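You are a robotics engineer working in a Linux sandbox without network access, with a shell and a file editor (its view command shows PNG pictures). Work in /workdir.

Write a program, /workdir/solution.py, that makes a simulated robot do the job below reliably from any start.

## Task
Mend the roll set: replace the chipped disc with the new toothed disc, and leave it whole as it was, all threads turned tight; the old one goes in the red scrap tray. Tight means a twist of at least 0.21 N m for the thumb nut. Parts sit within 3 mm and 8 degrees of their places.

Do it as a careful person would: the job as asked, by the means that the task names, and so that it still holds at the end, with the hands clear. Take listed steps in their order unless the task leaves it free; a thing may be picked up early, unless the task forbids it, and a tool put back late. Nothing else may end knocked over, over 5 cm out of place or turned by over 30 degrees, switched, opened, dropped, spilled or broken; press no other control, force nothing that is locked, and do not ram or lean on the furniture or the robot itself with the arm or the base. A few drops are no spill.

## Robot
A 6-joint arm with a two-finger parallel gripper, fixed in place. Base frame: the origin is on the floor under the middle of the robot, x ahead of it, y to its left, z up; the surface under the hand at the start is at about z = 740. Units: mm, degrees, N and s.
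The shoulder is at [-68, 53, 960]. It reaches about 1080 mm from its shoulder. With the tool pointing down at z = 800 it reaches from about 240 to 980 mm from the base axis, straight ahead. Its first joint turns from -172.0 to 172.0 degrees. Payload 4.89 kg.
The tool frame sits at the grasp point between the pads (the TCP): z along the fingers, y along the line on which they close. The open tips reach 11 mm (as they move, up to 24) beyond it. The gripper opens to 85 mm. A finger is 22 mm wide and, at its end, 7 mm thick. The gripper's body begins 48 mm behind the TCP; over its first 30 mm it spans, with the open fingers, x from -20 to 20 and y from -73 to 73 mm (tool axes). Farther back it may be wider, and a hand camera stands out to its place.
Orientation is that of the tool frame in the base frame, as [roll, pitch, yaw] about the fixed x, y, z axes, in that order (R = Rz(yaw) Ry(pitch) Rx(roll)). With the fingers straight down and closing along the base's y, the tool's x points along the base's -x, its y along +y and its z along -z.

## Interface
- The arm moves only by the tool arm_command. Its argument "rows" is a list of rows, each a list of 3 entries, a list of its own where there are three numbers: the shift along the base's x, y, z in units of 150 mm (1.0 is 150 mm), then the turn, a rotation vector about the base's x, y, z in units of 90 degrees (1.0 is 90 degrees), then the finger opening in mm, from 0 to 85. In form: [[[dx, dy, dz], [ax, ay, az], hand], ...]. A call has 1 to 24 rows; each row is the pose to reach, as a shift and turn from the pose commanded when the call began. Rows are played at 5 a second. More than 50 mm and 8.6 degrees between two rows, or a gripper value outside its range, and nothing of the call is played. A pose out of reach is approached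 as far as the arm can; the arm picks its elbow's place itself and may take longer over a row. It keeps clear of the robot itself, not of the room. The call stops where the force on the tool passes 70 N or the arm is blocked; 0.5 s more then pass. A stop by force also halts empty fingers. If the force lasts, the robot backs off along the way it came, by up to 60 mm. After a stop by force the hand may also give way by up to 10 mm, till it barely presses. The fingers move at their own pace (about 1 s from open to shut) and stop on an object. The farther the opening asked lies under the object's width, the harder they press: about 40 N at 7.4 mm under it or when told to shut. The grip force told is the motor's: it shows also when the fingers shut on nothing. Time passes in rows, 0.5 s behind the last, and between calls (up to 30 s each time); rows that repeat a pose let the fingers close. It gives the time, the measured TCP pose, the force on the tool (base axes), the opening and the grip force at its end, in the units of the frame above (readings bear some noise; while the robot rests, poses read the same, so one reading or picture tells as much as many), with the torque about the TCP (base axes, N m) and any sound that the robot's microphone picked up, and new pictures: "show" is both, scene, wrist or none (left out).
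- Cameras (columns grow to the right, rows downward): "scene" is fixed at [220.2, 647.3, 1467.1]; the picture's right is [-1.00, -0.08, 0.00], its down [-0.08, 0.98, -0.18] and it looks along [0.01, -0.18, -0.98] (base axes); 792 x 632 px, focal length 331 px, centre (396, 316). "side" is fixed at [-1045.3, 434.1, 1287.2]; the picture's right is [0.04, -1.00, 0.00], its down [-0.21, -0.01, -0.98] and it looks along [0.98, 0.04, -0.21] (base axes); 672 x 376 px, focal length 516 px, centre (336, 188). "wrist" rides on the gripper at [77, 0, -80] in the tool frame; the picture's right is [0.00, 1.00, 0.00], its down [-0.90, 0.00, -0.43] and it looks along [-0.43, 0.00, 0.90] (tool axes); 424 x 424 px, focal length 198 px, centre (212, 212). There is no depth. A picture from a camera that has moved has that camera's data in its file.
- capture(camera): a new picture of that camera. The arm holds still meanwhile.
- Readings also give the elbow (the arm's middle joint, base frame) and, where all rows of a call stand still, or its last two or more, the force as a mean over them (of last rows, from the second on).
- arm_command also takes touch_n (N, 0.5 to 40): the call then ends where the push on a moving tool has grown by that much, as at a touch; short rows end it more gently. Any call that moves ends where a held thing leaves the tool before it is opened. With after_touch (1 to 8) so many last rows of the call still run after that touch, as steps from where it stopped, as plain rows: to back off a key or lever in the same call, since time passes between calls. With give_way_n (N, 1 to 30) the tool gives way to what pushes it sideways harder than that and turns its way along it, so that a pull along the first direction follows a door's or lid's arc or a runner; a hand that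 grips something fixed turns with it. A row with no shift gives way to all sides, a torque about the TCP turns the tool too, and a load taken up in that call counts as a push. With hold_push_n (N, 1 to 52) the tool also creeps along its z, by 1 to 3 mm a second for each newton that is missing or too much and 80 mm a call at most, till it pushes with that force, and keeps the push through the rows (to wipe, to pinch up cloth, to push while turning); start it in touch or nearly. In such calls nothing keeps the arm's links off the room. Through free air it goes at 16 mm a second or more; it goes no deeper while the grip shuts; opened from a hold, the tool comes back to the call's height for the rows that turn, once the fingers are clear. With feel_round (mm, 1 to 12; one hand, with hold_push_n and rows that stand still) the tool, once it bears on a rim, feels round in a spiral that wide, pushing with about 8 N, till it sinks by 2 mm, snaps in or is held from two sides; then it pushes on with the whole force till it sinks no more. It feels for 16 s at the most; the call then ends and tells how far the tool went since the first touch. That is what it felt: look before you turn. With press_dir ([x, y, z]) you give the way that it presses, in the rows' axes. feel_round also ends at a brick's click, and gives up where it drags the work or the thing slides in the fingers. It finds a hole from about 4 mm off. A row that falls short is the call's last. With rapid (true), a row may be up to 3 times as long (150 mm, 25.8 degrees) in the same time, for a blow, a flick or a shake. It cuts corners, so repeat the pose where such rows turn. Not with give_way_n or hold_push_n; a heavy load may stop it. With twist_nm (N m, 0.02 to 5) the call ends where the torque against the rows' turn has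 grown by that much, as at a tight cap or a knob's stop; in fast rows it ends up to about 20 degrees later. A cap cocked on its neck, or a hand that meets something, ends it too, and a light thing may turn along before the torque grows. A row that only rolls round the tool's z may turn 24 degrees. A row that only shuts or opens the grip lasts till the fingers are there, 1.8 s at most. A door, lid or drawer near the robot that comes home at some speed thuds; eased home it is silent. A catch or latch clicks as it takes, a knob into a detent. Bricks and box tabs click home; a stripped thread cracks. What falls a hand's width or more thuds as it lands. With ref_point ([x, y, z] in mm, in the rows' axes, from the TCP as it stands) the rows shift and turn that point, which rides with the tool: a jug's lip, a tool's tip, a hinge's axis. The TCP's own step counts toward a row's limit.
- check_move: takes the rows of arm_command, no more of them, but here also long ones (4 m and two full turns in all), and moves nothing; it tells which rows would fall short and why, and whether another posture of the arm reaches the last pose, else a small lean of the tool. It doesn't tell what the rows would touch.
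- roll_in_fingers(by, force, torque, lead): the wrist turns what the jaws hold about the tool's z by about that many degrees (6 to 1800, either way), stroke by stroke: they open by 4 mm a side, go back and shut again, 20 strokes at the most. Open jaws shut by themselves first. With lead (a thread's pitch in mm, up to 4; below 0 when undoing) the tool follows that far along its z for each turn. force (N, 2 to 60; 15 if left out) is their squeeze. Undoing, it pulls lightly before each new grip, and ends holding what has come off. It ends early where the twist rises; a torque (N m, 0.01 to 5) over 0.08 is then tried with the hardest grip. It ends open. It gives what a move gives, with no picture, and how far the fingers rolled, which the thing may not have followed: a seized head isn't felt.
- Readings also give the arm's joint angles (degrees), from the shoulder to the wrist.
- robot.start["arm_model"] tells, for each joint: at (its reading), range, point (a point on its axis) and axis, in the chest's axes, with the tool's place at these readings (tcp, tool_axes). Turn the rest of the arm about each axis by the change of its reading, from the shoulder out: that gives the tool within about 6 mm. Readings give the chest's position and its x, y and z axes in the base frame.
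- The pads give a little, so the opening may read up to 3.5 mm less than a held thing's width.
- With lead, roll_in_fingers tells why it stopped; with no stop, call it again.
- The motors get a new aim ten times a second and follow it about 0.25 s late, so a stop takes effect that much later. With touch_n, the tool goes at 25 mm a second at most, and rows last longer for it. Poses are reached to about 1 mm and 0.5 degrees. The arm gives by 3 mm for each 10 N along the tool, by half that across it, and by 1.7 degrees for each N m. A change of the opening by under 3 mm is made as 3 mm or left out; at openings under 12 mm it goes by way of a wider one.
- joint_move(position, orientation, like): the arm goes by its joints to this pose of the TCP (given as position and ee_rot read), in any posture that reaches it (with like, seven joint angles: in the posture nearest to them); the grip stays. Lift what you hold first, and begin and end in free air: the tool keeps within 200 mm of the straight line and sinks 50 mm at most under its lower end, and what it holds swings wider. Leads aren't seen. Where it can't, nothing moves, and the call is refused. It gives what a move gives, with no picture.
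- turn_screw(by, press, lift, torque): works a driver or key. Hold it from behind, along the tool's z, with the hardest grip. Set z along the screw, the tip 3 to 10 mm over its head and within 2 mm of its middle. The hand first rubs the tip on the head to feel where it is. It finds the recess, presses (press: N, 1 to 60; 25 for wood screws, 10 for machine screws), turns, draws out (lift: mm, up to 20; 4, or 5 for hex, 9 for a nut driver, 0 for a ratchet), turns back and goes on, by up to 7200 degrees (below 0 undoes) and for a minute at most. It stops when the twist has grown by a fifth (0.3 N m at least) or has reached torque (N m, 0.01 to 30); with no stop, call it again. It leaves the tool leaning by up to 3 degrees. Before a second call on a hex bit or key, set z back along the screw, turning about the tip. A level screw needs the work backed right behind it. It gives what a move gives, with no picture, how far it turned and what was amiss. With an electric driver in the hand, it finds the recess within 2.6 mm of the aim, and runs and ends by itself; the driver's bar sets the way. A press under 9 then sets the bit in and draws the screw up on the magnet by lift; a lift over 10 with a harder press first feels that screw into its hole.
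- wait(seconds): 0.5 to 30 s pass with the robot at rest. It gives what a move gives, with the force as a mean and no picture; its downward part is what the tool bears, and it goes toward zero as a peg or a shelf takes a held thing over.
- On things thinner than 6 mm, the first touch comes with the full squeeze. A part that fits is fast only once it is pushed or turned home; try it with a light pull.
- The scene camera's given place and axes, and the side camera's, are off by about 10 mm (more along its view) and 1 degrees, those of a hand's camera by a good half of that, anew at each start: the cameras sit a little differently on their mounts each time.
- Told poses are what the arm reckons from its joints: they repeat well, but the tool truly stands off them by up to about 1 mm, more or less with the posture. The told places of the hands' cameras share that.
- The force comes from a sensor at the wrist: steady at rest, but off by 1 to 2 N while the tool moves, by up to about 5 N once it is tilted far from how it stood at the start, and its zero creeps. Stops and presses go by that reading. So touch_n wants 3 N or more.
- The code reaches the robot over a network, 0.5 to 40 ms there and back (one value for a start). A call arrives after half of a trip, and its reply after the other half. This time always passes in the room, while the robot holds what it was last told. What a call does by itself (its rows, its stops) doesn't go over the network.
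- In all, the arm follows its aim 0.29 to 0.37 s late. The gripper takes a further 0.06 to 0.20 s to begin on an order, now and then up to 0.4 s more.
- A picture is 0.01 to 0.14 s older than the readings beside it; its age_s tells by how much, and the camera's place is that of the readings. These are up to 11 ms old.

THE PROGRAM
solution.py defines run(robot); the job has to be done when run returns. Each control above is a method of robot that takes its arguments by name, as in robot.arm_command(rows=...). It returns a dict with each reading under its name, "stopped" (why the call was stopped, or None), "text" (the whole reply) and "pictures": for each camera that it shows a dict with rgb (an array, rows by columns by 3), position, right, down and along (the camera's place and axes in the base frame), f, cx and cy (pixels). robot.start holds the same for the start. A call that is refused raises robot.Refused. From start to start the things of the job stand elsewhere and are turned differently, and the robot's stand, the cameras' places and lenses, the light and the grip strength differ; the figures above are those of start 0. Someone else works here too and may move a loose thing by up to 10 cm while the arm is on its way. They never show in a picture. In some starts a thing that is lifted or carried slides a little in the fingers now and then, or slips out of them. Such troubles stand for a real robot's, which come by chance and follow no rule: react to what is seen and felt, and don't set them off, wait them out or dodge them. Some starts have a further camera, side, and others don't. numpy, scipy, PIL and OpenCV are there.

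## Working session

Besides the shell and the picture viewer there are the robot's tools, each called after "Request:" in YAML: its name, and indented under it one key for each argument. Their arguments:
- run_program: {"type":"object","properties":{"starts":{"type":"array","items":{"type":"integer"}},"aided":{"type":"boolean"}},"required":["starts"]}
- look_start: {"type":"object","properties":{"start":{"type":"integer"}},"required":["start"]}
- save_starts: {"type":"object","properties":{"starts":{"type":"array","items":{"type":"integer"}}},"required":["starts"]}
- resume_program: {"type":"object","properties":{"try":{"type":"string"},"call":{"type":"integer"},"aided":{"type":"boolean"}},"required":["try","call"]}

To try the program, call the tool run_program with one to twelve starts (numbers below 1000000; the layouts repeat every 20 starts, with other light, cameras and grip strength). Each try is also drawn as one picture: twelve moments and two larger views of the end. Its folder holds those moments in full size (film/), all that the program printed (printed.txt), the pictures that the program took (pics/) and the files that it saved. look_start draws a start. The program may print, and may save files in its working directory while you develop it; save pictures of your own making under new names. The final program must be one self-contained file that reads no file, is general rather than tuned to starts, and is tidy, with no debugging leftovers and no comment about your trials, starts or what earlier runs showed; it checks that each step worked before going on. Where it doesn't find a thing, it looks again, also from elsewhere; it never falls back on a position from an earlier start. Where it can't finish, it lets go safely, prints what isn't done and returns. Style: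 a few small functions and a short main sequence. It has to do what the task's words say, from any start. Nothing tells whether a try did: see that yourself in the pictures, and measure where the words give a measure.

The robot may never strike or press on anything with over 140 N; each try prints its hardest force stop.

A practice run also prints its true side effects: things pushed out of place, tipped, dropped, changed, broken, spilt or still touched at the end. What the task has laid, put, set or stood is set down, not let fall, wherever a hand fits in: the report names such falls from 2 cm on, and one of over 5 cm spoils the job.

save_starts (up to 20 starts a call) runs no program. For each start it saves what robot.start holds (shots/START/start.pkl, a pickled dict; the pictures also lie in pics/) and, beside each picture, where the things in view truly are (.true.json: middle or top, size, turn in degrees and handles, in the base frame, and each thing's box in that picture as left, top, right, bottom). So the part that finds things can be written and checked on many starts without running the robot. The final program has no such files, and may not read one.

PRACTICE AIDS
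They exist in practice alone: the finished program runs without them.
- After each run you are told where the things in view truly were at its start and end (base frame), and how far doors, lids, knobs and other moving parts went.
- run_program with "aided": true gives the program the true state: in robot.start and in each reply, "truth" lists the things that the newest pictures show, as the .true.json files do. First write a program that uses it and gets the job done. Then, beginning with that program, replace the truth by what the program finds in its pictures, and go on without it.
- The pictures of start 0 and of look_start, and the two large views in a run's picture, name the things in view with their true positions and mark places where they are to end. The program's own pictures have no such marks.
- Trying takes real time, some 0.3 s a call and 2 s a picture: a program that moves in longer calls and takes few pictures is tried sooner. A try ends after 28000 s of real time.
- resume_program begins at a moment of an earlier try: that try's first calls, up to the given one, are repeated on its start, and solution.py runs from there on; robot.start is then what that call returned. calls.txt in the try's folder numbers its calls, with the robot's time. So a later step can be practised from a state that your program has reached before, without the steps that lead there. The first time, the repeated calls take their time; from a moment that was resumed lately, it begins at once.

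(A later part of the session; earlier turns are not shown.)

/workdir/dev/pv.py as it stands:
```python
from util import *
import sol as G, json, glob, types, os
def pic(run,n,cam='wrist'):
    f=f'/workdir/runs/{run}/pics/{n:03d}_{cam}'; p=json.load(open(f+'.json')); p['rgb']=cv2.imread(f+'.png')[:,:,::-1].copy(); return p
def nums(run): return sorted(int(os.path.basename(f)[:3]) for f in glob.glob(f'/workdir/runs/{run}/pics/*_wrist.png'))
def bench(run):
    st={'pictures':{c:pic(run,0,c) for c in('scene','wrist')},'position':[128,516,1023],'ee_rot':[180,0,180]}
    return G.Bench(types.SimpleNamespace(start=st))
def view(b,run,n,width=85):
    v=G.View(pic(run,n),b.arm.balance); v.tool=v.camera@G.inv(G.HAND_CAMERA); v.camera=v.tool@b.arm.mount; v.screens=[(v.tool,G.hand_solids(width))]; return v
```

```bash
cd /workdir && cat dev/p1_vision.py
```

```text
"""Mends the roll set: replaces its chipped disc with the new one.

The hand camera finds each thing by fitting a model of its edges to the pictures. The crank, the thumb nuts, the
bearing plate, the upper disc and the collar come off and are parked on the table. The chipped disc goes into the
scrap tray. The new disc and the parked parts go on in reverse order, and the nuts are turned to a measured twist.

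Lengths are in mm and angles in degrees. A pose is a 4x4 matrix, in the base frame unless said otherwise.
"""
from contextlib import suppress
from dataclasses import dataclass
from itertools import product

import cv2
import numpy as np
from scipy import ndimage
from scipy.spatial import ConvexHull
from scipy.spatial.transform import Rotation

inv = np.linalg.inv
norm = np.linalg.norm

TABLE = 740.0
BASE = TABLE + 16
ARM_AXIS = np.array([60.0, 0.0])
FLAT = (0, 1, 5)


# ---------------------------------------------------------------- geometry

def rigid(x=0.0, y=0.0, z=0.0, rx=0.0, ry=0.0, rz=0.0):
    """A 4x4 pose from a shift (mm) and a rotation vector (degrees)."""
    pose = np.eye(4)
    pose[:3, :3] = cv2.Rodrigues(np.radians([rx, ry, rz]))[0]
    pose[:3, 3] = x, y, z
    return pose


def apply(pose, points):
    return np.asarray(points, float) @ pose[:3, :3].T + pose[:3, 3]


def turn_of(pose):
    return Rotation.from_matrix(pose[:3, :3]).as_rotvec(degrees=True)


def yaw_of(pose):
    return np.degrees(np.arctan2(pose[1, 0], pose[0, 0]))


def wrap(angle, period=360):
    return (angle + period / 2) % period - period / 2


def apart(a, b):
    return norm(a[:2, 3] - b[:2, 3])


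def polar(radius, degrees):
    angle = np.radians(degrees)
    return np.stack([radius * np.cos(angle), radius * np.sin(angle)], -1)


def circle(diameter, x=0):
    return polar(diameter / 2, np.arange(0, 360, 10)) + [x, 0]


def hexagon(flats, x=0, turn=0):
    return polar(flats / 3 ** 0.5, np.arange(30, 390, 60) + turn) + [x, 0]


def box(length, width, x=0, corner=0):
    corners = np.array([[1, 1], [-1, 1], [-1, -1], [1, -1]]) * [length / 2 - corner, width / 2 - corner] + [x, 0]
    if not corner:
        return corners
    return np.vstack([c + polar(corner, np.arange(0, 91, 30) + 90 * i) for i, c in enumerate(corners)])


def trace(a, b, normal=(0, 0, 0)):
    """Rows of point, direction and normal, about 1.2 mm apart on a line. A sharp edge has no normal."""
    count = max(1, round(norm(b - a) / 1.2))
    return [[a + (b - a) * (i + 0.5) / count, (b - a) / norm(b - a), normal] for i in range(count)]


def rim(outline, z):
    corners = np.c_[outline, np.full(len(outline), z)]
    return [row for a, b in zip(corners, np.roll(corners, -1, 0)) for row in trace(a, b)]


def flanks(outline, low, high):
    """Lines along a prism's wall; each shows as an edge where it is seen in profile."""
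    normals = outline - outline.mean(0)
    return [row for corner, normal in zip(outline, normals)
            for row in trace(np.append(corner, low), np.append(corner, high), np.append(normal / norm(normal), 0))]


def solid(corners):
    """The planes that bound the convex hull of some corners."""
    return np.unique(ConvexHull(corners).equations.round(5), axis=0)


def column(outline, low, high):
    return solid([[x, y, z] for x, y in outline for z in (low, high)])


class Shape:
    """A body of prisms, each (outline, bottom, top, bores...), as edge points and convex solids.

    The prisms stand upright, unless rest gives the pose in which the body lies.
    """

    def __init__(self, *prisms, rest=np.eye(4)):
        self.prisms, self.rest, self.solids, rows = prisms, rest, [], []
        for outline, low, high, *bores in prisms:
            hulls = [column(outline, low, high)] + [column(bore, low - 1, high + 1) for bore in bores]
            self.solids.append([hull @ inv(rest) for hull in hulls])
            rows += [row for line in (outline, *bores) for z in (low, high) for row in rim(line, z)]
            if abs(rest[2, 2]) < 0.5:
                rows += flanks(outline, low, high)
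        self.points, self.directions, self.normals = np.moveaxis(np.array(rows) @ rest[:3, :3].T, 1, 0)
        self.points += rest[:3, 3]
        self.radius = norm(self.points[:, :2], axis=1).max()
        above = np.array([0, 0, 1e5])
        self.top = self.shown(above, self.normals.any(1) | ~hidden(self.points + [0, 0, 1], above, self.solids, -0.3))

    def shown(self, eye, among):
        """Which of some points show as edges to an eye."""
        sight = (eye - self.points) / norm(eye - self.points, axis=1, keepdims=True)
        shown = among & (abs((sight * self.normals).sum(1)) < 0.09) & (abs((sight * self.directions).sum(1)) < 0.85)
        shown[shown] = ~hidden(self.points[shown], eye, self.solids, 0.2)
        return shown

    def placed(self, pose):
        """The prisms, shifted and turned about the vertical."""
        def shifted(outline):
            return outline @ pose[:2, :2].T + pose[:2, 3]
        return [(shifted(outline), low + pose[2, 3], high + pose[2, 3], *map(shifted, bores))
                for outline, low, high, *bores in self.prisms]


def hidden(points, eye, solids, slack):
    """Which points the solids (each a hull and its bores, all thinner by slack) hide from the eye."""
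    def span(planes, shrink):
        near = points @ planes[:, :3].T + planes[:, 3] + shrink
        far = planes[:, :3] @ eye + planes[:, 3] + shrink
        cut = near / np.where(near == far, 1e-9, near - far)
        return np.where(near >= far, cut, 0).max(1).clip(0), np.where(near < far, cut, 1).min(1).clip(None, 1)
    result = np.zeros(len(points), bool)
    for hull, *bores in solids:
        enter, leave = span(hull, slack)
        blocked = enter < leave
        for bore in bores:
            first, last = span(bore, -slack)
            blocked &= (first > enter) | (last < leave)
        result |= blocked
    return result


# ---------------------------------------------------------------- vision

def hand_solids(opening):
    """The gripper's body, pads and links in the tool frame."""
    gap = opening / 2
    tip = np.interp(opening, [28, 40, 48, 60, 85], [23.8, 22.5, 21.4, 18.9, 10.8])
    solids = [[column(box(76, 80), -75, -52)]]
    for side in (-1, 1):
        link = (gap, tip - 38), (gap + 30, tip - 38), (12, -60), (73, -60)
        solids += [[column(box(22, 8) + [0, side * (gap + 4)], tip - 40, tip)],
                   [solid([[x, side * y, z] for x in (-19, 19) for y, z in link])]]
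    return solids


def white_balance(rgb):
    """Gains that take out part of the hand camera's colour cast, judged by the black fingers low in its picture."""
    low = rgb[-120:].reshape(-1, 3)
    fingers = low[low.sum(1) <= np.percentile(low.sum(1), 35)].mean(0) + 4
    return (fingers.mean() / fingers) ** 0.5


class View:
    """A picture, the camera's pose and the solids that stand in its way."""

    def __init__(self, picture, balance=1):
        self.rgb = (picture['rgb'] * balance).astype(np.float32)
        self.focal, self.centre = picture['f'], np.array([picture['cx'], picture['cy']]) - 0.5
        self.camera = np.eye(4)
        self.camera[:3] = np.transpose([picture[key] for key in ('right', 'down', 'along', 'position')])
        self.tool, self.screens = None, []

    def project(self, points, shift=np.eye(4)):
        local = apply(inv(self.camera @ shift), points)
        return self.centre + self.focal * local[..., :2] / np.maximum(local[..., 2:], 1)

    def sees(self, points, margin=0.5):
        pixels = self.project(points)
        seen = ((pixels > 4) & (pixels < np.array(self.rgb.shape[1::-1]) - 5)).all(-1)
        for pose, solids in self.screens:
            seen[seen] = ~hidden(apply(inv(pose), points[seen]), apply(inv(pose), self.camera[:3, 3]), solids, -margin)
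        return seen

    def colours(self, pixels):
        x, y = np.moveaxis(pixels.astype(np.float32), -1, 0)
        return cv2.remap(self.rgb, x, y, cv2.INTER_CUBIC, borderMode=cv2.BORDER_REPLICATE).clip(0)

    def flat(self, grid, z):
        """The picture as it falls on a grid of (x, y) at one height."""
        return self.colours(self.project(np.dstack([grid, np.full(grid.shape[:2], z)])))

    def sees_flat(self, grid, z):
        return self.sees(np.dstack([grid, np.full(grid.shape[:2], z)]), 4)


def match_edges(view, shape, pose, reach):
    """Pairs the visible edge points with the sharpest colour step up to reach pixels across them.

    Returns the points, the steps' pixels, the ways across and how distinct each step is (0 to 1).
    """
    seen = shape.shown(apply(inv(pose), view.camera[:3, 3]), view.sees(apply(pose, shape.points)))
    points = shape.points[seen]
    if not len(points):
        return points, np.zeros((0, 2)), np.zeros((0, 2)), np.zeros(0)
    pixels = view.project(apply(pose, points))
    along = view.project(apply(pose, points + 0.5 * shape.directions[seen])) - pixels
    along /= norm(along, axis=1, keepdims=True) + 1e-9
    across = along[:, ::-1] * [1, -1]
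    steps = np.arange(-reach - 0.5, reach + 0.6, 0.5)
    line = pixels[:, None] + steps[:, None] * across[:, None]

    def slope(way):
        return norm(view.colours(line + 0.6 * way[:, None]) - view.colours(line - 0.6 * way[:, None]), axis=2)
    sharp = slope(across)
    peak = (sharp[:, 1:-1] >= sharp[:, :-2]) & (sharp[:, 1:-1] > sharp[:, 2:])
    contrast = ((sharp - slope(along)).clip(0) / (4 + 0.08 * view.colours(line).mean(2)))[:, 1:-1] * peak
    rows, best = np.arange(len(points)), (contrast * np.exp(-2 * (steps[1:-1] / reach) ** 2)).argmax(1)
    before, at, after = (sharp[rows, best + i] for i in range(3))
    offset = steps[best + 1] + (0.25 * (after - before) / np.maximum(2 * at - before - after, 1e-3)).clip(-0.5, 0.5)
    return points, pixels + offset[:, None] * across, across, 1 - 1 / (1 + contrast[rows, best] ** 2)


def adjust(pose, views, matches, spread, free, cameras=False):
    """Moves a pose about its free axes, and the cameras if asked, so that matched edges meet.

    Returns the pose and the share of edge points that then lie on a distinct edge.
    """
    weights = np.concatenate([match[3] for match in matches])
    if len(weights) < 30:
        return pose, 0.0
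    axes = np.eye(12)[[*free, *(range(6, 12) if cameras else ())]]

    def misses(change):
        moved, shift = pose @ rigid(*change[:6]), rigid(*change[6:])
        return np.concatenate([((view.project(apply(moved, points), shift) - found) * across).sum(1)
                               for view, (points, found, across, _) in zip(views, matches)])
    change = np.zeros(12)
    miss = misses(change)
    slopes = np.array([misses(0.01 * axis) - miss for axis in axes]) / 0.01
    for _ in range(6):
        trusted = slopes * weights / (1 + (miss / spread) ** 2)
        change -= np.linalg.solve(trusted @ slopes.T + 0.02 * np.eye(len(axes)), trusted @ miss) @ axes
        miss = misses(change)
    for view in views:
        view.camera = view.camera @ rigid(*change[6:])
    return pose @ rigid(*change[:6]), float(np.mean(weights * (abs(miss) < 0.8)))


def fit(shape, pose, views, free=FLAT, reaches=(4, 3, 2, 1.5, 1.5), cameras=False):
    """Settles a shape on its edges in the views. Returns the pose and how well it fits (0 to 1)."""
    for reach in reaches:
        matches = [match_edges(view, shape, pose, reach) for view in views]
        pose, quality = adjust(pose, views, matches, 0.3 * reach, free, cameras)
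    return pose, quality


def quality_of(result):
    return result[1]


def bore_yaw(view, centre):
    """The direction of a hexagonal bore's flats, from the edges round the centre of its rim."""
    axis = np.arange(-11, 11.1, 0.5)
    grid = np.dstack(np.meshgrid(axis, axis))
    along_y, along_x = np.gradient(view.flat(grid + centre[:2], centre[2]).mean(2))
    slope = (along_x + 1j * along_y)[norm(grid, axis=2) < 10.5]
    return np.degrees(np.angle((slope ** 6 / (abs(slope) ** 5 + 1e-6)).sum())) / 6


def edge_field(image, seen):
    """The edges of an image as two channels: their doubled angle, with a length of up to 1."""
    image = cv2.GaussianBlur(image, (0, 0), 0.7)
    slope = (cv2.Sobel(image, -1, 1, 0) + 1j * cv2.Sobel(image, -1, 0, 1)) / 8
    field = seen * (slope ** 2).sum(2) / ((abs(slope) ** 2).sum(2) + (3 + 0.05 * image.mean(2)) ** 2)
    return np.dstack([field.real, field.imag]).astype(np.float32)


def edge_pattern(points, directions, half):
    """What edge_field shows for edge points, given in pixels from the middle of a square."""
    pattern = np.zeros((2 * half + 1, 2 * half + 1), complex)
    x, y = (points.T + half).round().astype(int)
    np.add.at(pattern, (y, x), 1j * directions[:, 0] - directions[:, 1])
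    pattern = ndimage.gaussian_filter(pattern, 0.9)
    pattern = pattern ** 2 / (abs(pattern) + 1e-9)
    return np.dstack([pattern.real, pattern.imag]).astype(np.float32)


def scan(view, shape, period, centre, radius, level):
    """Likely poses of a shape on a level within a radius of a centre, the likeliest first."""
    step = max((view.camera[2, 3] - level) / view.focal, shape.radius / 35, 0.9)
    half, reach = int(shape.radius / step) + 3, int(radius / step)
    axis = step * np.arange(-reach - half, reach + half + 1)
    grid = np.dstack(np.meshgrid(axis, axis)) + centre
    top, heights = shape.top, shape.points[:, 2]
    layers = [top & (heights // 5 == band) for band in np.unique(heights // 5)]
    layers = [(rows, level + heights[rows].mean()) for rows in layers if rows.sum() > 0.05 * top.sum()]
    fields = [edge_field(view.flat(grid, z), view.sees_flat(grid, z)) for _, z in layers]
    yaws = np.arange(0, period, np.degrees(1.8 * step / shape.radius))
    scores = np.zeros((len(yaws), 2 * reach + 1, 2 * reach + 1), np.float32)
    for score, yaw in zip(scores, yaws):
        turn = rigid(rz=yaw)
        for (rows, _), field in zip(layers, fields):
            pattern = edge_pattern(apply(turn, shape.points[rows])[:, :2] / step, apply(turn, shape.directions[rows]), half)
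            score += cv2.matchTemplate(field, pattern, cv2.TM_CCORR)
    best = scores.max(0)
    peaks = np.argwhere((best == ndimage.maximum_filter(best, 7)) & (best > 0.2 * best.max()))
    peaks = sorted(peaks, key=lambda peak: -best[tuple(peak)])[:250]
    return [rigid(*grid[y + half, x + half], level, rz=yaws[scores[:, y, x].argmax()]) for y, x in peaks]
```

Request:
run_program:
  starts: [700,701,702,703,704,705,706,707,708,709,710,711]

```text
start 700: the program ran to its end; ended at 860 s after 453 calls; force stops 0; side effects: none; picture: runs/039_start700/film.png
truly, at the start (base frame, mm): roll frame middle [584.0, 381.0, 792.0], turned -14.0 degrees; drive gear middle [565.0, 386.0, 761.0], turned -14.0 degrees; drive gear middle [604.0, 376.0, 761.0], turned -4.0 degrees; toothed disc middle [565.0, 386.0, 771.0], turned -14.0 degrees; toothed disc middle [649.0, 651.0, 745.0], turned -56.0 degrees; bearing plate middle [584.0, 381.0, 810.0], turned -14.0 degrees; hand crank middle [558.0, 360.0, 842.0], turned -14.0 degrees; thumb nut middle [511.0, 400.0, 814.0], turned -14.0 degrees; thumb nut middle [658.0, 362.0, 814.0], turned -14.0 degrees; chipped disc middle [604.0, 376.0, 781.0], turned -4.0 degrees; red scrap tray top [802.0, 464.0, 744.0], turned -19.0 degrees
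truly, at the end (base frame, mm): roll frame middle [584.0, 381.0, 792.0], turned -14.0 degrees; drive gear middle [565.0, 386.0, 761.0], turned -14.0 degrees; toothed disc middle [565.0, 386.0, 771.0], turned -14.0 degrees; toothed disc middle [603.0, 376.0, 781.0], turned 56.0 degrees; bearing plate middle [585.0, 382.0, 810.0], turned -14.0 degrees; hand crank middle [558.0, 360.0, 842.0], turned -14.0 degrees; thumb nut middle [511.0, 400.0, 814.0], turned 12.0 degrees; thumb nut middle [658.0, 362.0, 814.0], turned 29.0 degrees; chipped disc middle [802.0, 465.0, 749.0], turned -148.0 degrees; red scrap tray top [802.0, 464.0, 744.0], turned -19.0 degrees; scrap tray middle [802.0, 464.0, 752.0], turned -19.0 degrees
right thumb nut: tight at 0.37 N m
left thumb nut: it is no longer where it was
left thumb nut: tight at 0.37 N m

start 701: the program ran to its end; ended at 1095 s after 557 calls; force stops 0; side effects: none; picture: runs/039_start701/film.png
truly, at the start (base frame, mm): roll frame middle [544.0, 613.0, 792.0], turned -34.0 degrees; drive gear middle [527.0, 624.0, 761.0], turned -34.0 degrees; drive gear middle [561.0, 602.0, 761.0], turned -24.0 degrees; toothed disc middle [527.0, 624.0, 771.0], turned -34.0 degrees; toothed disc middle [468.0, 799.0, 745.0], turned 121.0 degrees; toothed disc middle [527.0, 624.0, 791.0], turned -34.0 degrees; bearing plate middle [544.0, 613.0, 810.0], turned -34.0 degrees; hand crank middle [512.0, 601.0, 842.0], turned -34.0 degrees; thumb nut middle [481.0, 655.0, 814.0], turned -34.0 degrees; thumb nut middle [607.0, 571.0, 814.0], turned -34.0 degrees; chipped disc middle [561.0, 602.0, 781.0], turned -24.0 degrees; red scrap tray top [675.0, 429.0, 744.0], turned -27.0 degrees
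truly, at the end (base frame, mm): roll frame middle [544.0, 613.0, 792.0], turned -34.0 degrees; drive gear middle [527.0, 624.0, 761.0], turned -34.0 degrees; drive gear middle [561.0, 602.0, 761.0], turned -24.0 degrees; toothed disc middle [527.0, 624.0, 771.0], turned -34.0 degrees; toothed disc middle [561.0, 602.0, 781.0], turned -144.0 degrees; toothed disc middle [528.0, 624.0, 791.0], turned -34.0 degrees; bearing plate middle [544.0, 613.0, 810.0], turned -34.0 degrees; hand crank middle [512.0, 601.0, 842.0], turned -34.0 degrees; thumb nut middle [481.0, 655.0, 814.0], turned -34.0 degrees; thumb nut middle [607.0, 571.0, 814.0], turned -149.0 degrees; chipped disc middle [677.0, 428.0, 749.0], turned -145.0 degrees; red scrap tray top [675.0, 429.0, 744.0], turned -27.0 degrees; scrap tray middle [675.0, 429.0, 752.0], turned -27.0 degrees; leaflet middle [611.0, 902.0, 873.0], turned -50.0 degrees
right thumb nut: it slipped from the fingers
new disc: it had to be taken with a leaning hand
new disc: it has slid in the fingers
spacing collar: it slipped from the fingers
right thumb nut: it is no longer where it was
right thumb nut: it slipped from the fingers
right thumb nut: tight at 0.38 N m
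left thumb nut: tight at 0.41 N m

start 702: the program ran to its end; ended at 912 s after 450 calls; force stops 0; side effects: none; picture: runs/039_start702/film.png
truly, at the start (base frame, mm): roll frame middle [357.0, 520.0, 792.0], turned 14.0 degrees; drive gear middle [338.0, 516.0, 761.0], turned 14.0 degrees; drive gear middle [377.0, 525.0, 761.0], turned 24.0 degrees; toothed disc middle [338.0, 516.0, 771.0], turned 14.0 degrees; toothed disc middle [322.0, 716.0, 745.0], turned 43.0 degrees; bearing plate middle [357.0, 520.0, 810.0], turned 14.0 degrees; hand crank middle [344.0, 489.0, 842.0], turned 14.0 degrees; thumb nut middle [284.0, 502.0, 814.0], turned 14.0 degrees; thumb nut middle [431.0, 538.0, 814.0], turned 14.0 degrees; chipped disc middle [377.0, 525.0, 781.0], turned 24.0 degrees; red scrap tray top [617.0, 263.0, 744.0], turned -10.0 degrees; scrap tray middle [617.0, 263.0, 752.0], turned -10.0 degrees
truly, at the end (base frame, mm): roll frame middle [357.0, 520.0, 792.0], turned 14.0 degrees; drive gear middle [338.0, 516.0, 761.0], turned 14.0 degrees; drive gear middle [377.0, 525.0, 761.0], turned 24.0 degrees; toothed disc middle [338.0, 516.0, 771.0], turned 14.0 degrees; toothed disc middle [377.0, 525.0, 781.0], turned -156.0 degrees; bearing plate middle [358.0, 520.0, 810.0], turned 14.0 degrees; hand crank middle [344.0, 489.0, 842.0], turned 14.0 degrees; thumb nut middle [284.0, 502.0, 814.0], turned 58.0 degrees; thumb nut middle [431.0, 538.0, 814.0], turned 72.0 degrees; chipped disc middle [616.0, 261.0, 749.0], turned -155.0 degrees; red scrap tray top [617.0, 263.0, 744.0], turned -10.0 degrees; leaflet middle [533.0, 829.0, 873.0], turned -48.0 degrees; scrap tray middle [617.0, 263.0, 752.0], turned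 -10.0 degrees
right thumb nut: tight at 0.35 N m
left thumb nut: tight at 0.44 N m

start 703: the program ran to its end; ended at 898 s after 462 calls; force stops 0; side effects: none; picture: runs/039_start703/film.png
truly, at the start (base frame, mm): roll frame middle [527.0, 541.0, 792.0], turned -9.0 degrees; drive gear middle [507.0, 544.0, 761.0], turned -9.0 degrees; drive gear middle [547.0, 539.0, 761.0], turned 1.0 degrees; toothed disc middle [507.0, 544.0, 771.0], turned -9.0 degrees; toothed disc middle [345.0, 514.0, 745.0], turned 152.0 degrees; toothed disc middle [507.0, 544.0, 791.0], turned -9.0 degrees; bearing plate middle [527.0, 541.0, 810.0], turned -9.0 degrees; hand crank middle [503.0, 517.0, 842.0], turned -8.0 degrees; thumb nut middle [452.0, 553.0, 814.0], turned -9.0 degrees; thumb nut middle [602.0, 530.0, 814.0], turned -9.0 degrees; chipped disc middle [547.0, 539.0, 781.0], turned 1.0 degrees; red scrap tray top [666.0, 373.0, 744.0], turned -12.0 degrees; scrap tray middle [666.0, 373.0, 752.0], turned -12.0 degrees
truly, at the end (base frame, mm): roll frame middle [527.0, 541.0, 792.0], turned -9.0 degrees; drive gear middle [507.0, 544.0, 761.0], turned -9.0 degrees; drive gear middle [547.0, 538.0, 761.0], turned 1.0 degrees; toothed disc middle [507.0, 544.0, 771.0], turned -9.0 degrees; toothed disc middle [547.0, 539.0, 781.0], turned -59.0 degrees; toothed disc middle [507.0, 544.0, 791.0], turned -8.0 degrees; bearing plate middle [528.0, 541.0, 810.0], turned -9.0 degrees; hand crank middle [503.0, 517.0, 842.0], turned -9.0 degrees; thumb nut middle [452.0, 553.0, 814.0], turned 20.0 degrees; thumb nut middle [602.0, 530.0, 814.0], turned 73.0 degrees; chipped disc middle [661.0, 393.0, 749.0], turned -146.0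 degrees; red scrap tray top [666.0, 378.0, 744.0], turned -12.0 degrees; leaflet middle [610.0, 796.0, 873.0], turned -41.0 degrees; scrap tray middle [666.0, 378.0, 752.0], turned -12.0 degrees
spacing collar: it has slid in the fingers
right thumb nut: tight at 0.39 N m
left thumb nut: tight at 0.39 N m

start 704: the program ran to its end; ended at 856 s after 443 calls; force stops 0; side effects: none; picture: runs/039_start704/film.png
truly, at the start (base frame, mm): roll frame middle [502.0, 648.0, 792.0], turned -42.0 degrees; drive gear middle [487.0, 661.0, 761.0], turned -42.0 degrees; drive gear middle [517.0, 635.0, 761.0], turned -32.0 degrees; toothed disc middle [487.0, 661.0, 771.0], turned -42.0 degrees; toothed disc middle [354.0, 563.0, 745.0], turned 69.0 degrees; toothed disc middle [487.0, 661.0, 791.0], turned -42.0 degrees; bearing plate middle [502.0, 648.0, 810.0], turned -42.0 degrees; hand crank middle [469.0, 641.0, 842.0], turned -42.0 degrees; thumb nut middle [445.0, 699.0, 814.0], turned -42.0 degrees; thumb nut middle [559.0, 598.0, 814.0], turned -42.0 degrees; chipped disc middle [517.0, 635.0, 781.0], turned -32.0 degrees; red scrap tray top [597.0, 454.0, 744.0], turned -40.0 degrees
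truly, at the end (base frame, mm): roll frame middle [502.0, 648.0, 792.0], turned -42.0 degrees; drive gear middle [487.0, 661.0, 761.0], turned -42.0 degrees; toothed disc middle [487.0, 661.0, 771.0], turned -42.0 degrees; toothed disc middle [516.0, 635.0, 781.0], turned -152.0 degrees; bearing plate middle [502.0, 648.0, 810.0], turned -41.0 degrees; hand crank middle [468.0, 641.0, 842.0], turned -42.0 degrees; thumb nut middle [445.0, 698.0, 814.0], turned -11.0 degrees; thumb nut middle [558.0, 597.0, 814.0], turned -43.0 degrees; chipped disc middle [597.0, 454.0, 749.0], turned -140.0 degrees; red scrap tray top [597.0, 454.0, 744.0], turned -40.0 degrees; leaflet middle [694.0, 848.0, 873.0], turned -41.0 degrees; scrap tray middle [597.0, 454.0, 752.0], turned -40.0 degrees
right thumb nut: tight at 0.41 N m
left thumb nut: tight at 0.37 N m

start 705: the program ran to its end; ended at 889 s after 496 calls; force stops 0; side effects: none; picture: runs/039_start705/film.png
truly, at the start (base frame, mm): roll frame middle [427.0, 606.0, 792.0], turned -77.0 degrees; drive gear middle [423.0, 626.0, 761.0], turned -77.0 degrees; drive gear middle [432.0, 587.0, 761.0], turned -67.0 degrees; toothed disc middle [423.0, 626.0, 771.0], turned -77.0 degrees; toothed disc middle [239.0, 585.0, 745.0], turned 96.0 degrees; toothed disc middle [423.0, 626.0, 791.0], turned -77.0 degrees; bearing plate middle [427.0, 606.0, 810.0], turned -77.0 degrees; hand crank middle [396.0, 619.0, 842.0], turned -77.0 degrees; thumb nut middle [410.0, 680.0, 814.0], turned -77.0 degrees; thumb nut middle [445.0, 532.0, 814.0], turned -77.0 degrees; chipped disc middle [432.0, 587.0, 781.0], turned -67.0 degrees; red scrap tray top [605.0, 473.0, 744.0], turned -36.0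 degrees
truly, at the end (base frame, mm): roll frame middle [427.0, 606.0, 792.0], turned -77.0 degrees; drive gear middle [423.0, 626.0, 761.0], turned -77.0 degrees; drive gear middle [432.0, 587.0, 761.0], turned -67.0 degrees; toothed disc middle [423.0, 626.0, 771.0], turned -77.0 degrees; toothed disc middle [432.0, 587.0, 781.0], turned 173.0 degrees; toothed disc middle [423.0, 625.0, 791.0], turned -77.0 degrees; bearing plate middle [428.0, 606.0, 810.0], turned -77.0 degrees; hand crank middle [396.0, 619.0, 842.0], turned -77.0 degrees; thumb nut middle [410.0, 680.0, 814.0], turned 143.0 degrees; thumb nut middle [445.0, 532.0, 814.0], turned -107.0 degrees; chipped disc middle [605.0, 468.0, 749.0], turned -143.0 degrees; red scrap tray top [605.0, 473.0, 744.0], turned -36.0 degrees; leaflet middle [593.0, 761.0, 873.0], turned -47.0 degrees; scrap tray middle [605.0, 473.0, 752.0], turned -36.0 degrees
left thumb nut: it slipped from the fingers
spacing collar: it slipped from the fingers
right thumb nut: tight at 0.45 N m
left thumb nut: it slipped from the fingers
left thumb nut: tight at 0.36 N m

start 706: the program ran to its end; ended at 925 s after 470 calls; force stops 0; side effects: none; picture: runs/039_start706/film.png
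truly, at the start (base frame, mm): roll frame middle [384.0, 387.0, 792.0], turned -25.0 degrees; drive gear middle [366.0, 395.0, 761.0], turned -25.0 degrees; drive gear middle [402.0, 378.0, 761.0], turned -15.0 degrees; toothed disc middle [366.0, 395.0, 771.0], turned -25.0 degrees; toothed disc middle [275.0, 656.0, 745.0], turned 87.0 degrees; toothed disc middle [366.0, 395.0, 791.0], turned -25.0 degrees; bearing plate middle [384.0, 387.0, 810.0], turned -25.0 degrees; hand crank middle [354.0, 370.0, 842.0], turned -25.0 degrees; thumb nut middle [315.0, 419.0, 814.0], turned -25.0 degrees; thumb nut middle [453.0, 355.0, 814.0], turned -25.0 degrees; chipped disc middle [402.0, 378.0, 781.0], turned -15.0 degrees; red scrap tray top [728.0, 518.0, 744.0], turned -48.0 degrees
truly, at the end (base frame, mm): roll frame middle [384.0, 387.0, 792.0], turned -25.0 degrees; drive gear middle [366.0, 395.0, 761.0], turned -25.0 degrees; drive gear middle [402.0, 378.0, 761.0], turned -15.0 degrees; toothed disc middle [366.0, 395.0, 771.0], turned -25.0 degrees; toothed disc middle [402.0, 378.0, 781.0], turned 165.0 degrees; toothed disc middle [366.0, 395.0, 791.0], turned -85.0 degrees; bearing plate middle [384.0, 386.0, 810.0], turned -25.0 degrees; hand crank middle [354.0, 370.0, 842.0], turned -25.0 degrees; thumb nut middle [315.0, 419.0, 814.0], turned 53.0 degrees; thumb nut middle [453.0, 355.0, 814.0], turned 2.0 degrees; chipped disc middle [731.0, 517.0, 749.0], turned -143.0 degrees; red scrap tray top [728.0, 518.0, 744.0], turned -48.0 degrees; leaflet middle [537.0, 769.0, 873.0], turned -43.0 degrees; scrap tray middle [728.0, 518.0, 752.0], turned -48.0 degrees
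right thumb nut: tight at 0.38 N m
left thumb nut: tight at 0.39 N m
hand crank: it has slid in the fingers

start 707: the program ran to its end; ended at 1031 s after 539 calls; force stops 0; side effects: none; picture: runs/039_start707/film.png
truly, at the start (base frame, mm): roll frame middle [509.0, 599.0, 792.0], turned -85.0 degrees; drive gear middle [507.0, 619.0, 761.0], turned -85.0 degrees; drive gear middle [510.0, 580.0, 761.0], turned -75.0 degrees; toothed disc middle [507.0, 619.0, 771.0], turned -85.0 degrees; toothed disc middle [351.0, 457.0, 745.0], turned -60.0 degrees; toothed disc middle [507.0, 619.0, 791.0], turned -85.0 degrees; bearing plate middle [509.0, 599.0, 810.0], turned -85.0 degrees; hand crank middle [480.0, 617.0, 842.0], turned -85.0 degrees; thumb nut middle [503.0, 675.0, 814.0], turned -85.0 degrees; thumb nut middle [515.0, 524.0, 814.0], turned -85.0 degrees; chipped disc middle [510.0, 579.0, 781.0], turned -75.0 degrees; red scrap tray top [629.0, 388.0, 744.0], turned -48.0 degrees
truly, at the end (base frame, mm): roll frame middle [509.0, 599.0, 792.0], turned -86.0 degrees; drive gear middle [507.0, 619.0, 761.0], turned -86.0 degrees; drive gear middle [510.0, 579.0, 761.0], turned -76.0 degrees; toothed disc middle [507.0, 619.0, 771.0], turned -86.0 degrees; toothed disc middle [510.0, 579.0, 781.0], turned -15.0 degrees; toothed disc middle [507.0, 619.0, 791.0], turned -85.0 degrees; bearing plate middle [509.0, 599.0, 810.0], turned -85.0 degrees; hand crank middle [480.0, 617.0, 842.0], turned -86.0 degrees; thumb nut middle [503.0, 675.0, 814.0], turned 26.0 degrees; thumb nut middle [515.0, 523.0, 814.0], turned 36.0 degrees; chipped disc middle [628.0, 390.0, 749.0], turned -141.0 degrees; leaflet middle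 [646.0, 779.0, 873.0], turned -48.0 degrees; scrap tray middle [629.0, 388.0, 752.0], turned -48.0 degrees
left thumb nut: it sticks on the frame
right thumb nut: it sticks on the frame
chipped disc: it slipped from the fingers
bearing plate: it slipped from the fingers
right thumb nut: tight at 0.36 N m
left thumb nut: tight at 0.36 N m

start 708: the program ran to its end; ended at 800 s after 437 calls; force stops 0; side effects: none; picture: runs/039_start708/film.png
truly, at the start (base frame, mm): roll frame middle [560.0, 532.0, 792.0], turned -89.0 degrees; drive gear middle [560.0, 552.0, 761.0], turned -89.0 degrees; drive gear middle [561.0, 512.0, 761.0], turned -79.0 degrees; toothed disc middle [560.0, 552.0, 771.0], turned -89.0 degrees; toothed disc middle [377.0, 629.0, 745.0], turned -90.0 degrees; toothed disc middle [560.0, 552.0, 791.0], turned -89.0 degrees; bearing plate middle [560.0, 532.0, 810.0], turned -89.0 degrees; hand crank middle [532.0, 551.0, 842.0], turned -89.0 degrees; thumb nut middle [558.0, 608.0, 814.0], turned -89.0 degrees; thumb nut middle [562.0, 456.0, 814.0], turned -89.0 degrees; chipped disc middle [561.0, 512.0, 781.0], turned -79.0 degrees; red scrap tray top [716.0, 390.0, 744.0], turned -25.0 degrees
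truly, at the end (base frame, mm): roll frame middle [560.0, 532.0, 792.0], turned -89.0 degrees; drive gear middle [560.0, 552.0, 761.0], turned -89.0 degrees; drive gear middle [560.0, 512.0, 761.0], turned -79.0 degrees; toothed disc middle [560.0, 552.0, 771.0], turned -89.0 degrees; toothed disc middle [561.0, 512.0, 781.0], turned -19.0 degrees; toothed disc middle [559.0, 552.0, 791.0], turned -88.0 degrees; bearing plate middle [560.0, 532.0, 810.0], turned -89.0 degrees; hand crank middle [532.0, 551.0, 842.0], turned -89.0 degrees; thumb nut middle [558.0, 608.0, 814.0], turned 162.0 degrees; thumb nut middle [562.0, 456.0, 814.0], turned -136.0 degrees; chipped disc middle [715.0, 390.0, 749.0], turned -149.0 degrees; red scrap tray top [716.0, 390.0, 744.0], turned -25.0 degrees; leaflet middle [619.0, 810.0, 873.0], turned -43.0 degrees; scrap tray middle [716.0, 390.0, 752.0], turned -25.0 degrees
right thumb nut: tight at 0.45 N m
left thumb nut: tight at 0.40 N m

start 709: the program ran to its end; ended at 896 s after 465 calls; force stops 0; side effects: none; picture: runs/039_start709/film.png
truly, at the start (base frame, mm): roll frame middle [539.0, 318.0, 792.0], turned -33.0 degrees; drive gear middle [522.0, 329.0, 761.0], turned -33.0 degrees; toothed disc middle [522.0, 329.0, 771.0], turned -33.0 degrees; toothed disc middle [334.0, 546.0, 745.0], turned 77.0 degrees; toothed disc middle [522.0, 329.0, 791.0], turned -33.0 degrees; bearing plate middle [539.0, 318.0, 810.0], turned -33.0 degrees; hand crank middle [508.0, 306.0, 842.0], turned -33.0 degrees; thumb nut middle [475.0, 359.0, 814.0], turned -33.0 degrees; thumb nut middle [603.0, 277.0, 814.0], turned -33.0 degrees; chipped disc middle [556.0, 307.0, 781.0], turned -23.0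 degrees; red scrap tray top [683.0, 436.0, 744.0], turned -46.0 degrees
truly, at the end (base frame, mm): roll frame middle [539.0, 318.0, 792.0], turned -33.0 degrees; drive gear middle [523.0, 329.0, 761.0], turned -33.0 degrees; toothed disc middle [523.0, 329.0, 771.0], turned -33.0 degrees; toothed disc middle [557.0, 307.0, 781.0], turned 157.0 degrees; bearing plate middle [540.0, 318.0, 810.0], turned -33.0 degrees; hand crank middle [508.0, 306.0, 842.0], turned -33.0 degrees; thumb nut middle [475.0, 359.0, 814.0], turned -5.0 degrees; thumb nut middle [603.0, 277.0, 814.0], turned -11.0 degrees; chipped disc middle [683.0, 438.0, 749.0], turned -145.0 degrees; red scrap tray top [683.0, 436.0, 744.0], turned -46.0 degrees; scrap tray middle [683.0, 436.0, 752.0], turned -46.0 degrees
right thumb nut: tight at 0.35 N m
left thumb nut: tight at 0.41 N m

start 710: the program ran to its end; ended at 915 s after 475 calls; force stops 0; side effects: none; picture: runs/039_start710/film.png
truly, at the start (base frame, mm): roll frame middle [557.0, 503.0, 792.0], turned -43.0 degrees; drive gear middle [543.0, 517.0, 761.0], turned -43.0 degrees; drive gear middle [572.0, 490.0, 761.0], turned -33.0 degrees; toothed disc middle [543.0, 517.0, 771.0], turned -43.0 degrees; toothed disc middle [460.0, 675.0, 745.0], turned -166.0 degrees; toothed disc middle [543.0, 517.0, 791.0], turned -43.0 degrees; bearing plate middle [557.0, 503.0, 810.0], turned -43.0 degrees; hand crank middle [524.0, 496.0, 842.0], turned -42.0 degrees; thumb nut middle [501.0, 554.0, 814.0], turned -43.0 degrees; thumb nut middle [613.0, 452.0, 814.0], turned -43.0 degrees; chipped disc middle [572.0, 489.0, 781.0], turned -33.0 degrees; red scrap tray top [825.0, 458.0, 744.0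], turned -77.0 degrees
truly, at the end (base frame, mm): roll frame middle [557.0, 503.0, 792.0], turned -43.0 degrees; drive gear middle [543.0, 517.0, 761.0], turned -43.0 degrees; drive gear middle [572.0, 489.0, 761.0], turned -33.0 degrees; toothed disc middle [543.0, 517.0, 771.0], turned -43.0 degrees; toothed disc middle [572.0, 490.0, 781.0], turned -92.0 degrees; toothed disc middle [543.0, 517.0, 791.0], turned -42.0 degrees; bearing plate middle [558.0, 503.0, 810.0], turned -42.0 degrees; hand crank middle [524.0, 496.0, 842.0], turned -43.0 degrees; thumb nut middle [501.0, 554.0, 814.0], turned -35.0 degrees; thumb nut middle [614.0, 452.0, 814.0], turned -24.0 degrees; chipped disc middle [823.0, 458.0, 749.0], turned -149.0 degrees; red scrap tray top [825.0, 458.0, 744.0], turned -77.0 degrees; leaflet middle [631.0, 780.0, 873.0], turned -49.0 degrees; scrap tray middle [825.0, 458.0, 752.0], turned -77.0 degrees
spacing collar: it has slid in the fingers
bearing plate: it slipped from the fingers
right thumb nut: tight at 0.38 N m
left thumb nut: tight at 0.42 N m

start 711: the program ran to its end; ended at 863 s after 453 calls; force stops 0; side effects: none; picture: runs/039_start711/film.png
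truly, at the start (base frame, mm): roll frame middle [598.0, 460.0, 792.0], turned -57.0 degrees; drive gear middle [588.0, 477.0, 761.0], turned -57.0 degrees; drive gear middle [609.0, 443.0, 761.0], turned -47.0 degrees; toothed disc middle [588.0, 477.0, 771.0], turned -57.0 degrees; toothed disc middle [372.0, 414.0, 745.0], turned -104.0 degrees; toothed disc middle [588.0, 477.0, 791.0], turned -57.0 degrees; bearing plate middle [598.0, 460.0, 810.0], turned -57.0 degrees; hand crank middle [565.0, 462.0, 842.0], turned -57.0 degrees; thumb nut middle [557.0, 524.0, 814.0], turned -57.0 degrees; thumb nut middle [640.0, 396.0, 814.0], turned -57.0 degrees; chipped disc middle [609.0, 443.0, 781.0], turned -47.0 degrees; red scrap tray top [871.0, 374.0, 744.0], turned -24.0 degrees
truly, at the end (base frame, mm): roll frame middle [598.0, 460.0, 792.0], turned -57.0 degrees; drive gear middle [587.0, 477.0, 761.0], turned -57.0 degrees; drive gear middle [609.0, 443.0, 761.0], turned -47.0 degrees; toothed disc middle [587.0, 477.0, 771.0], turned -57.0 degrees; toothed disc middle [609.0, 443.0, 781.0], turned -47.0 degrees; toothed disc middle [588.0, 477.0, 791.0], turned -57.0 degrees; bearing plate middle [598.0, 460.0, 810.0], turned -57.0 degrees; hand crank middle [564.0, 462.0, 842.0], turned -57.0 degrees; thumb nut middle [557.0, 524.0, 814.0], turned -76.0 degrees; thumb nut middle [639.0, 396.0, 814.0], turned -53.0 degrees; chipped disc middle [869.0, 374.0, 749.0], turned -155.0 degrees; red scrap tray top [871.0, 374.0, 744.0], turned -24.0 degrees; leaflet middle [743.0, 701.0, 873.0], turned -42.0 degrees; scrap tray middle [871.0, 374.0, 752.0], turned -24.0 degrees
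right thumb nut: tight at 0.35 N m
left thumb nut: tight at 0.52 N m
hand crank: it is no longer where it was
```

```bash
cd /workdir; cmp solution.py dev/final_d.py && echo same; cat dev/ends.py; cat dev/lg.py; ls runs/039_start703; cat runs/039_start703/printed.txt | tail -20
```

```text
same
from pv import *
# ends.py NNN : for each try, the picture taken before the upper disc/plate go on, and the last look
runs=[r for r in sorted(os.listdir('../runs')) if r[:3] in sys.argv[1].split(',')]; ims=[]
for run in runs:
    N=nums(run); a=pic(run,N[-1])['rgb'][:,:,::-1]; f=cv2.imread(f'../runs/{run}/film.png')
    im=np.vstack([cv2.resize(a[40:300,82:342],(380,380),interpolation=cv2.INTER_CUBIC)]).copy(); cv2.putText(im,run,(5,20),0,0.6,(255,255,255),2); ims.append(im)
sheet(ims,5)
import sys,re
# lg.py run from to [all]
f=f'/workdir/runs/{sys.argv[1]}/log.txt'; a,b=int(sys.argv[2]),int(sys.argv[3]); al='all' in sys.argv
for l in open(f):
    m=re.match(r'\s*([\d.]+) #(\d+)\s+(.*)',l)
    if not m or not a<=int(m[2])<=b: continue
    t=m[3]
    if t.startswith('PIC') and not al or ' 0 guesses' in t: continue
    if t.startswith('.') and not al and re.search(r'j7 -?[\d.]+ ?$',t): continue
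    print(m[1].split('.')[0],'#'+m[2],re.sub(r'\s+',' ',t.replace(', ',' '))[:int(sys.argv[-1]) if sys.argv[-1].isdigit() and len(sys.argv)>4 else 220])
calls.txt
film
film.png
pics
printed.txt
solution.py
spacing collar: it has slid in the fingers
right thumb nut: tight at 0.39 N m
left thumb nut: tight at 0.39 N m
```

View /workdir/runs/039_start703/film.png

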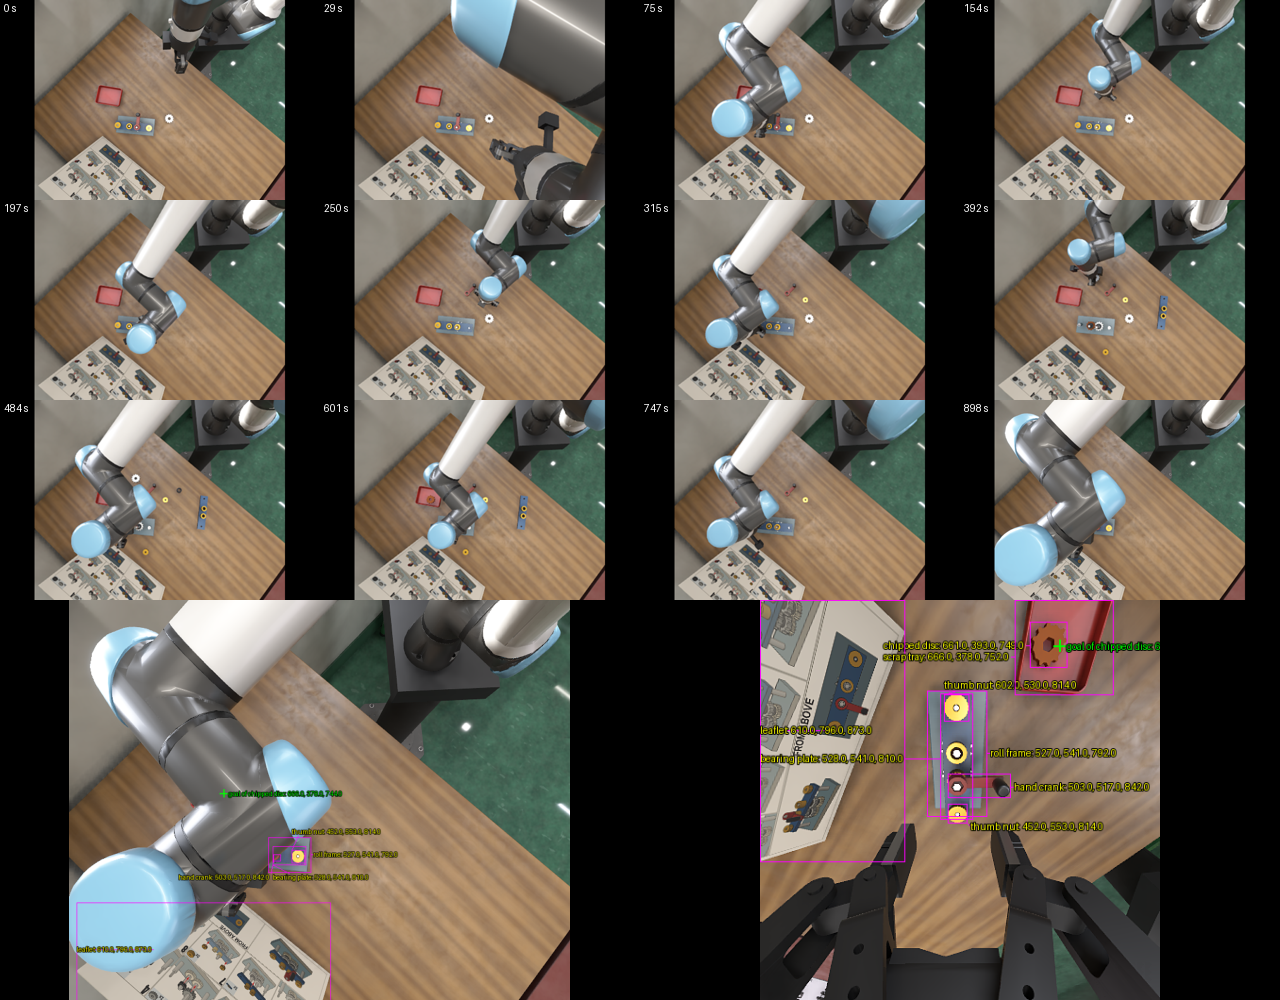

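```bash
cd /workdir/dev; cat pv.py; cat util.py | head -60; python3 ends.py 039; sed -n 1,5p ../runs/039_start703/calls.txt | cut -c1-250; ls ../runs/039_start703/pics | head -8
```

```text
from util import *
import sol as G, json, glob, types, os
def pic(run,n,cam='wrist'):
    f=f'/workdir/runs/{run}/pics/{n:03d}_{cam}'; p=json.load(open(f+'.json')); p['rgb']=cv2.imread(f+'.png')[:,:,::-1].copy(); return p
def nums(run): return sorted(int(os.path.basename(f)[:3]) for f in glob.glob(f'/workdir/runs/{run}/pics/*_wrist.png'))
def bench(run):
    st={'pictures':{c:pic(run,0,c) for c in('scene','wrist')},'position':[128,516,1023],'ee_rot':[180,0,180]}
    return G.Bench(types.SimpleNamespace(start=st))
def view(b,run,n,width=85):
    v=G.View(pic(run,n),b.arm.balance); v.tool=v.camera@G.inv(G.HAND_CAMERA); v.camera=v.tool@b.arm.mount; v.screens=[(v.tool,G.hand_solids(width))]; return v
import pickle, cv2, numpy as np, sys
sys.path.insert(0, '/workdir/dev')
def load(f): return pickle.load(open(f if f.endswith('pkl') else f + '.pkl', 'rb'))
def overlay(G, view, items, scale=3, crop=None, pad=15, size=None):
    im = cv2.resize(view.rgb[:, :, ::-1].astype('u1'), None, fx=scale, fy=scale, interpolation=cv2.INTER_CUBIC); allp = []
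    for shape, pose in items:
        pts, found, across, w = G.match_edges(view, shape, pose, 1.5)
        if not len(pts): continue
        px = view.project(G.apply(pose, pts)); allp.append(px)
        miss = abs(((px - found) * across).sum(1))
        for p, ww, m in zip(px, w, miss):
            c = (0, 255, 0) if ww > .4 and m < .7 else (255, 0, 255)
            cv2.circle(im, tuple(int(round(v * 16)) for v in (p + .5) * scale - .5), 12, c, -1, shift=4)
    if crop is None and allp:
        a = np.vstack(allp); c = (a.min(0) + a.max(0)) / 2; h = (a.max(0) - a.min(0)).max() / 2 + pad
        crop = [max(0, int(c[0] - h)), max(0, int(c[1] - h)), int(c[0] + h), int(c[1] + h)]
    if crop is not None: im = im[crop[1] * scale:crop[3] * scale, crop[0] * scale:crop[2] * scale]
    if size: im = cv2.resize(im, None, fx=size / max(im.shape), fy=size / max(im.shape), interpolation=cv2.INTER_AREA)
    return im
def sheet(ims, cols, out='/workdir/v/a.jpg'):
    h = max(i.shape[0] for i in ims); w = max(i.shape[1] for i in ims)
    ims = [np.pad(i, ((0, h - i.shape[0]), (0, w - i.shape[1]), (0, 0))) for i in ims]
    while len(ims) % cols: ims.append(ims[0] * 0)
    cv2.imwrite(out, np.vstack([np.hstack(ims[i:i + cols]) for i in range(0, len(ims), cols)]))
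def vec(G, T): return np.round([*T[:3, 3], *G.turn_of(T)], 2)
np.set_printoptions(suppress=True, linewidth=200)
def rec(run):
    d=load(f'/workdir/runs/{run}/rec')
    for n,k,r in d['calls']:
        for p in r['pictures'].values(): p['rgb']=cv2.imdecode(p['rgb'],1)
    return d
def viewat(G,d,i,mount=None):
    r=d['calls'][i][2]; m=r['mine']
    v=G.View(r['pictures']['wrist'],m.get('balance',1)); v.tool=m['tool']; v.camera=v.tool@(m['mount'] if mount is None else mount); v.screens=[(v.tool,G.hand_solids(m['width']))]; return v
1 4.2 s arm_command
2 4.2 s capture
3 8.3 s arm_command
4 8.3 s capture
5 10.9 s arm_command
000_scene.json
000_scene.png
000_side.json
000_side.png
000_wrist.json
000_wrist.png
002_wrist.json
002_wrist.png
```

View /workdir/dev/v/a.jpg

```text
The path /workdir/dev/v/a.jpg does not exist. Please provide a valid path.
```

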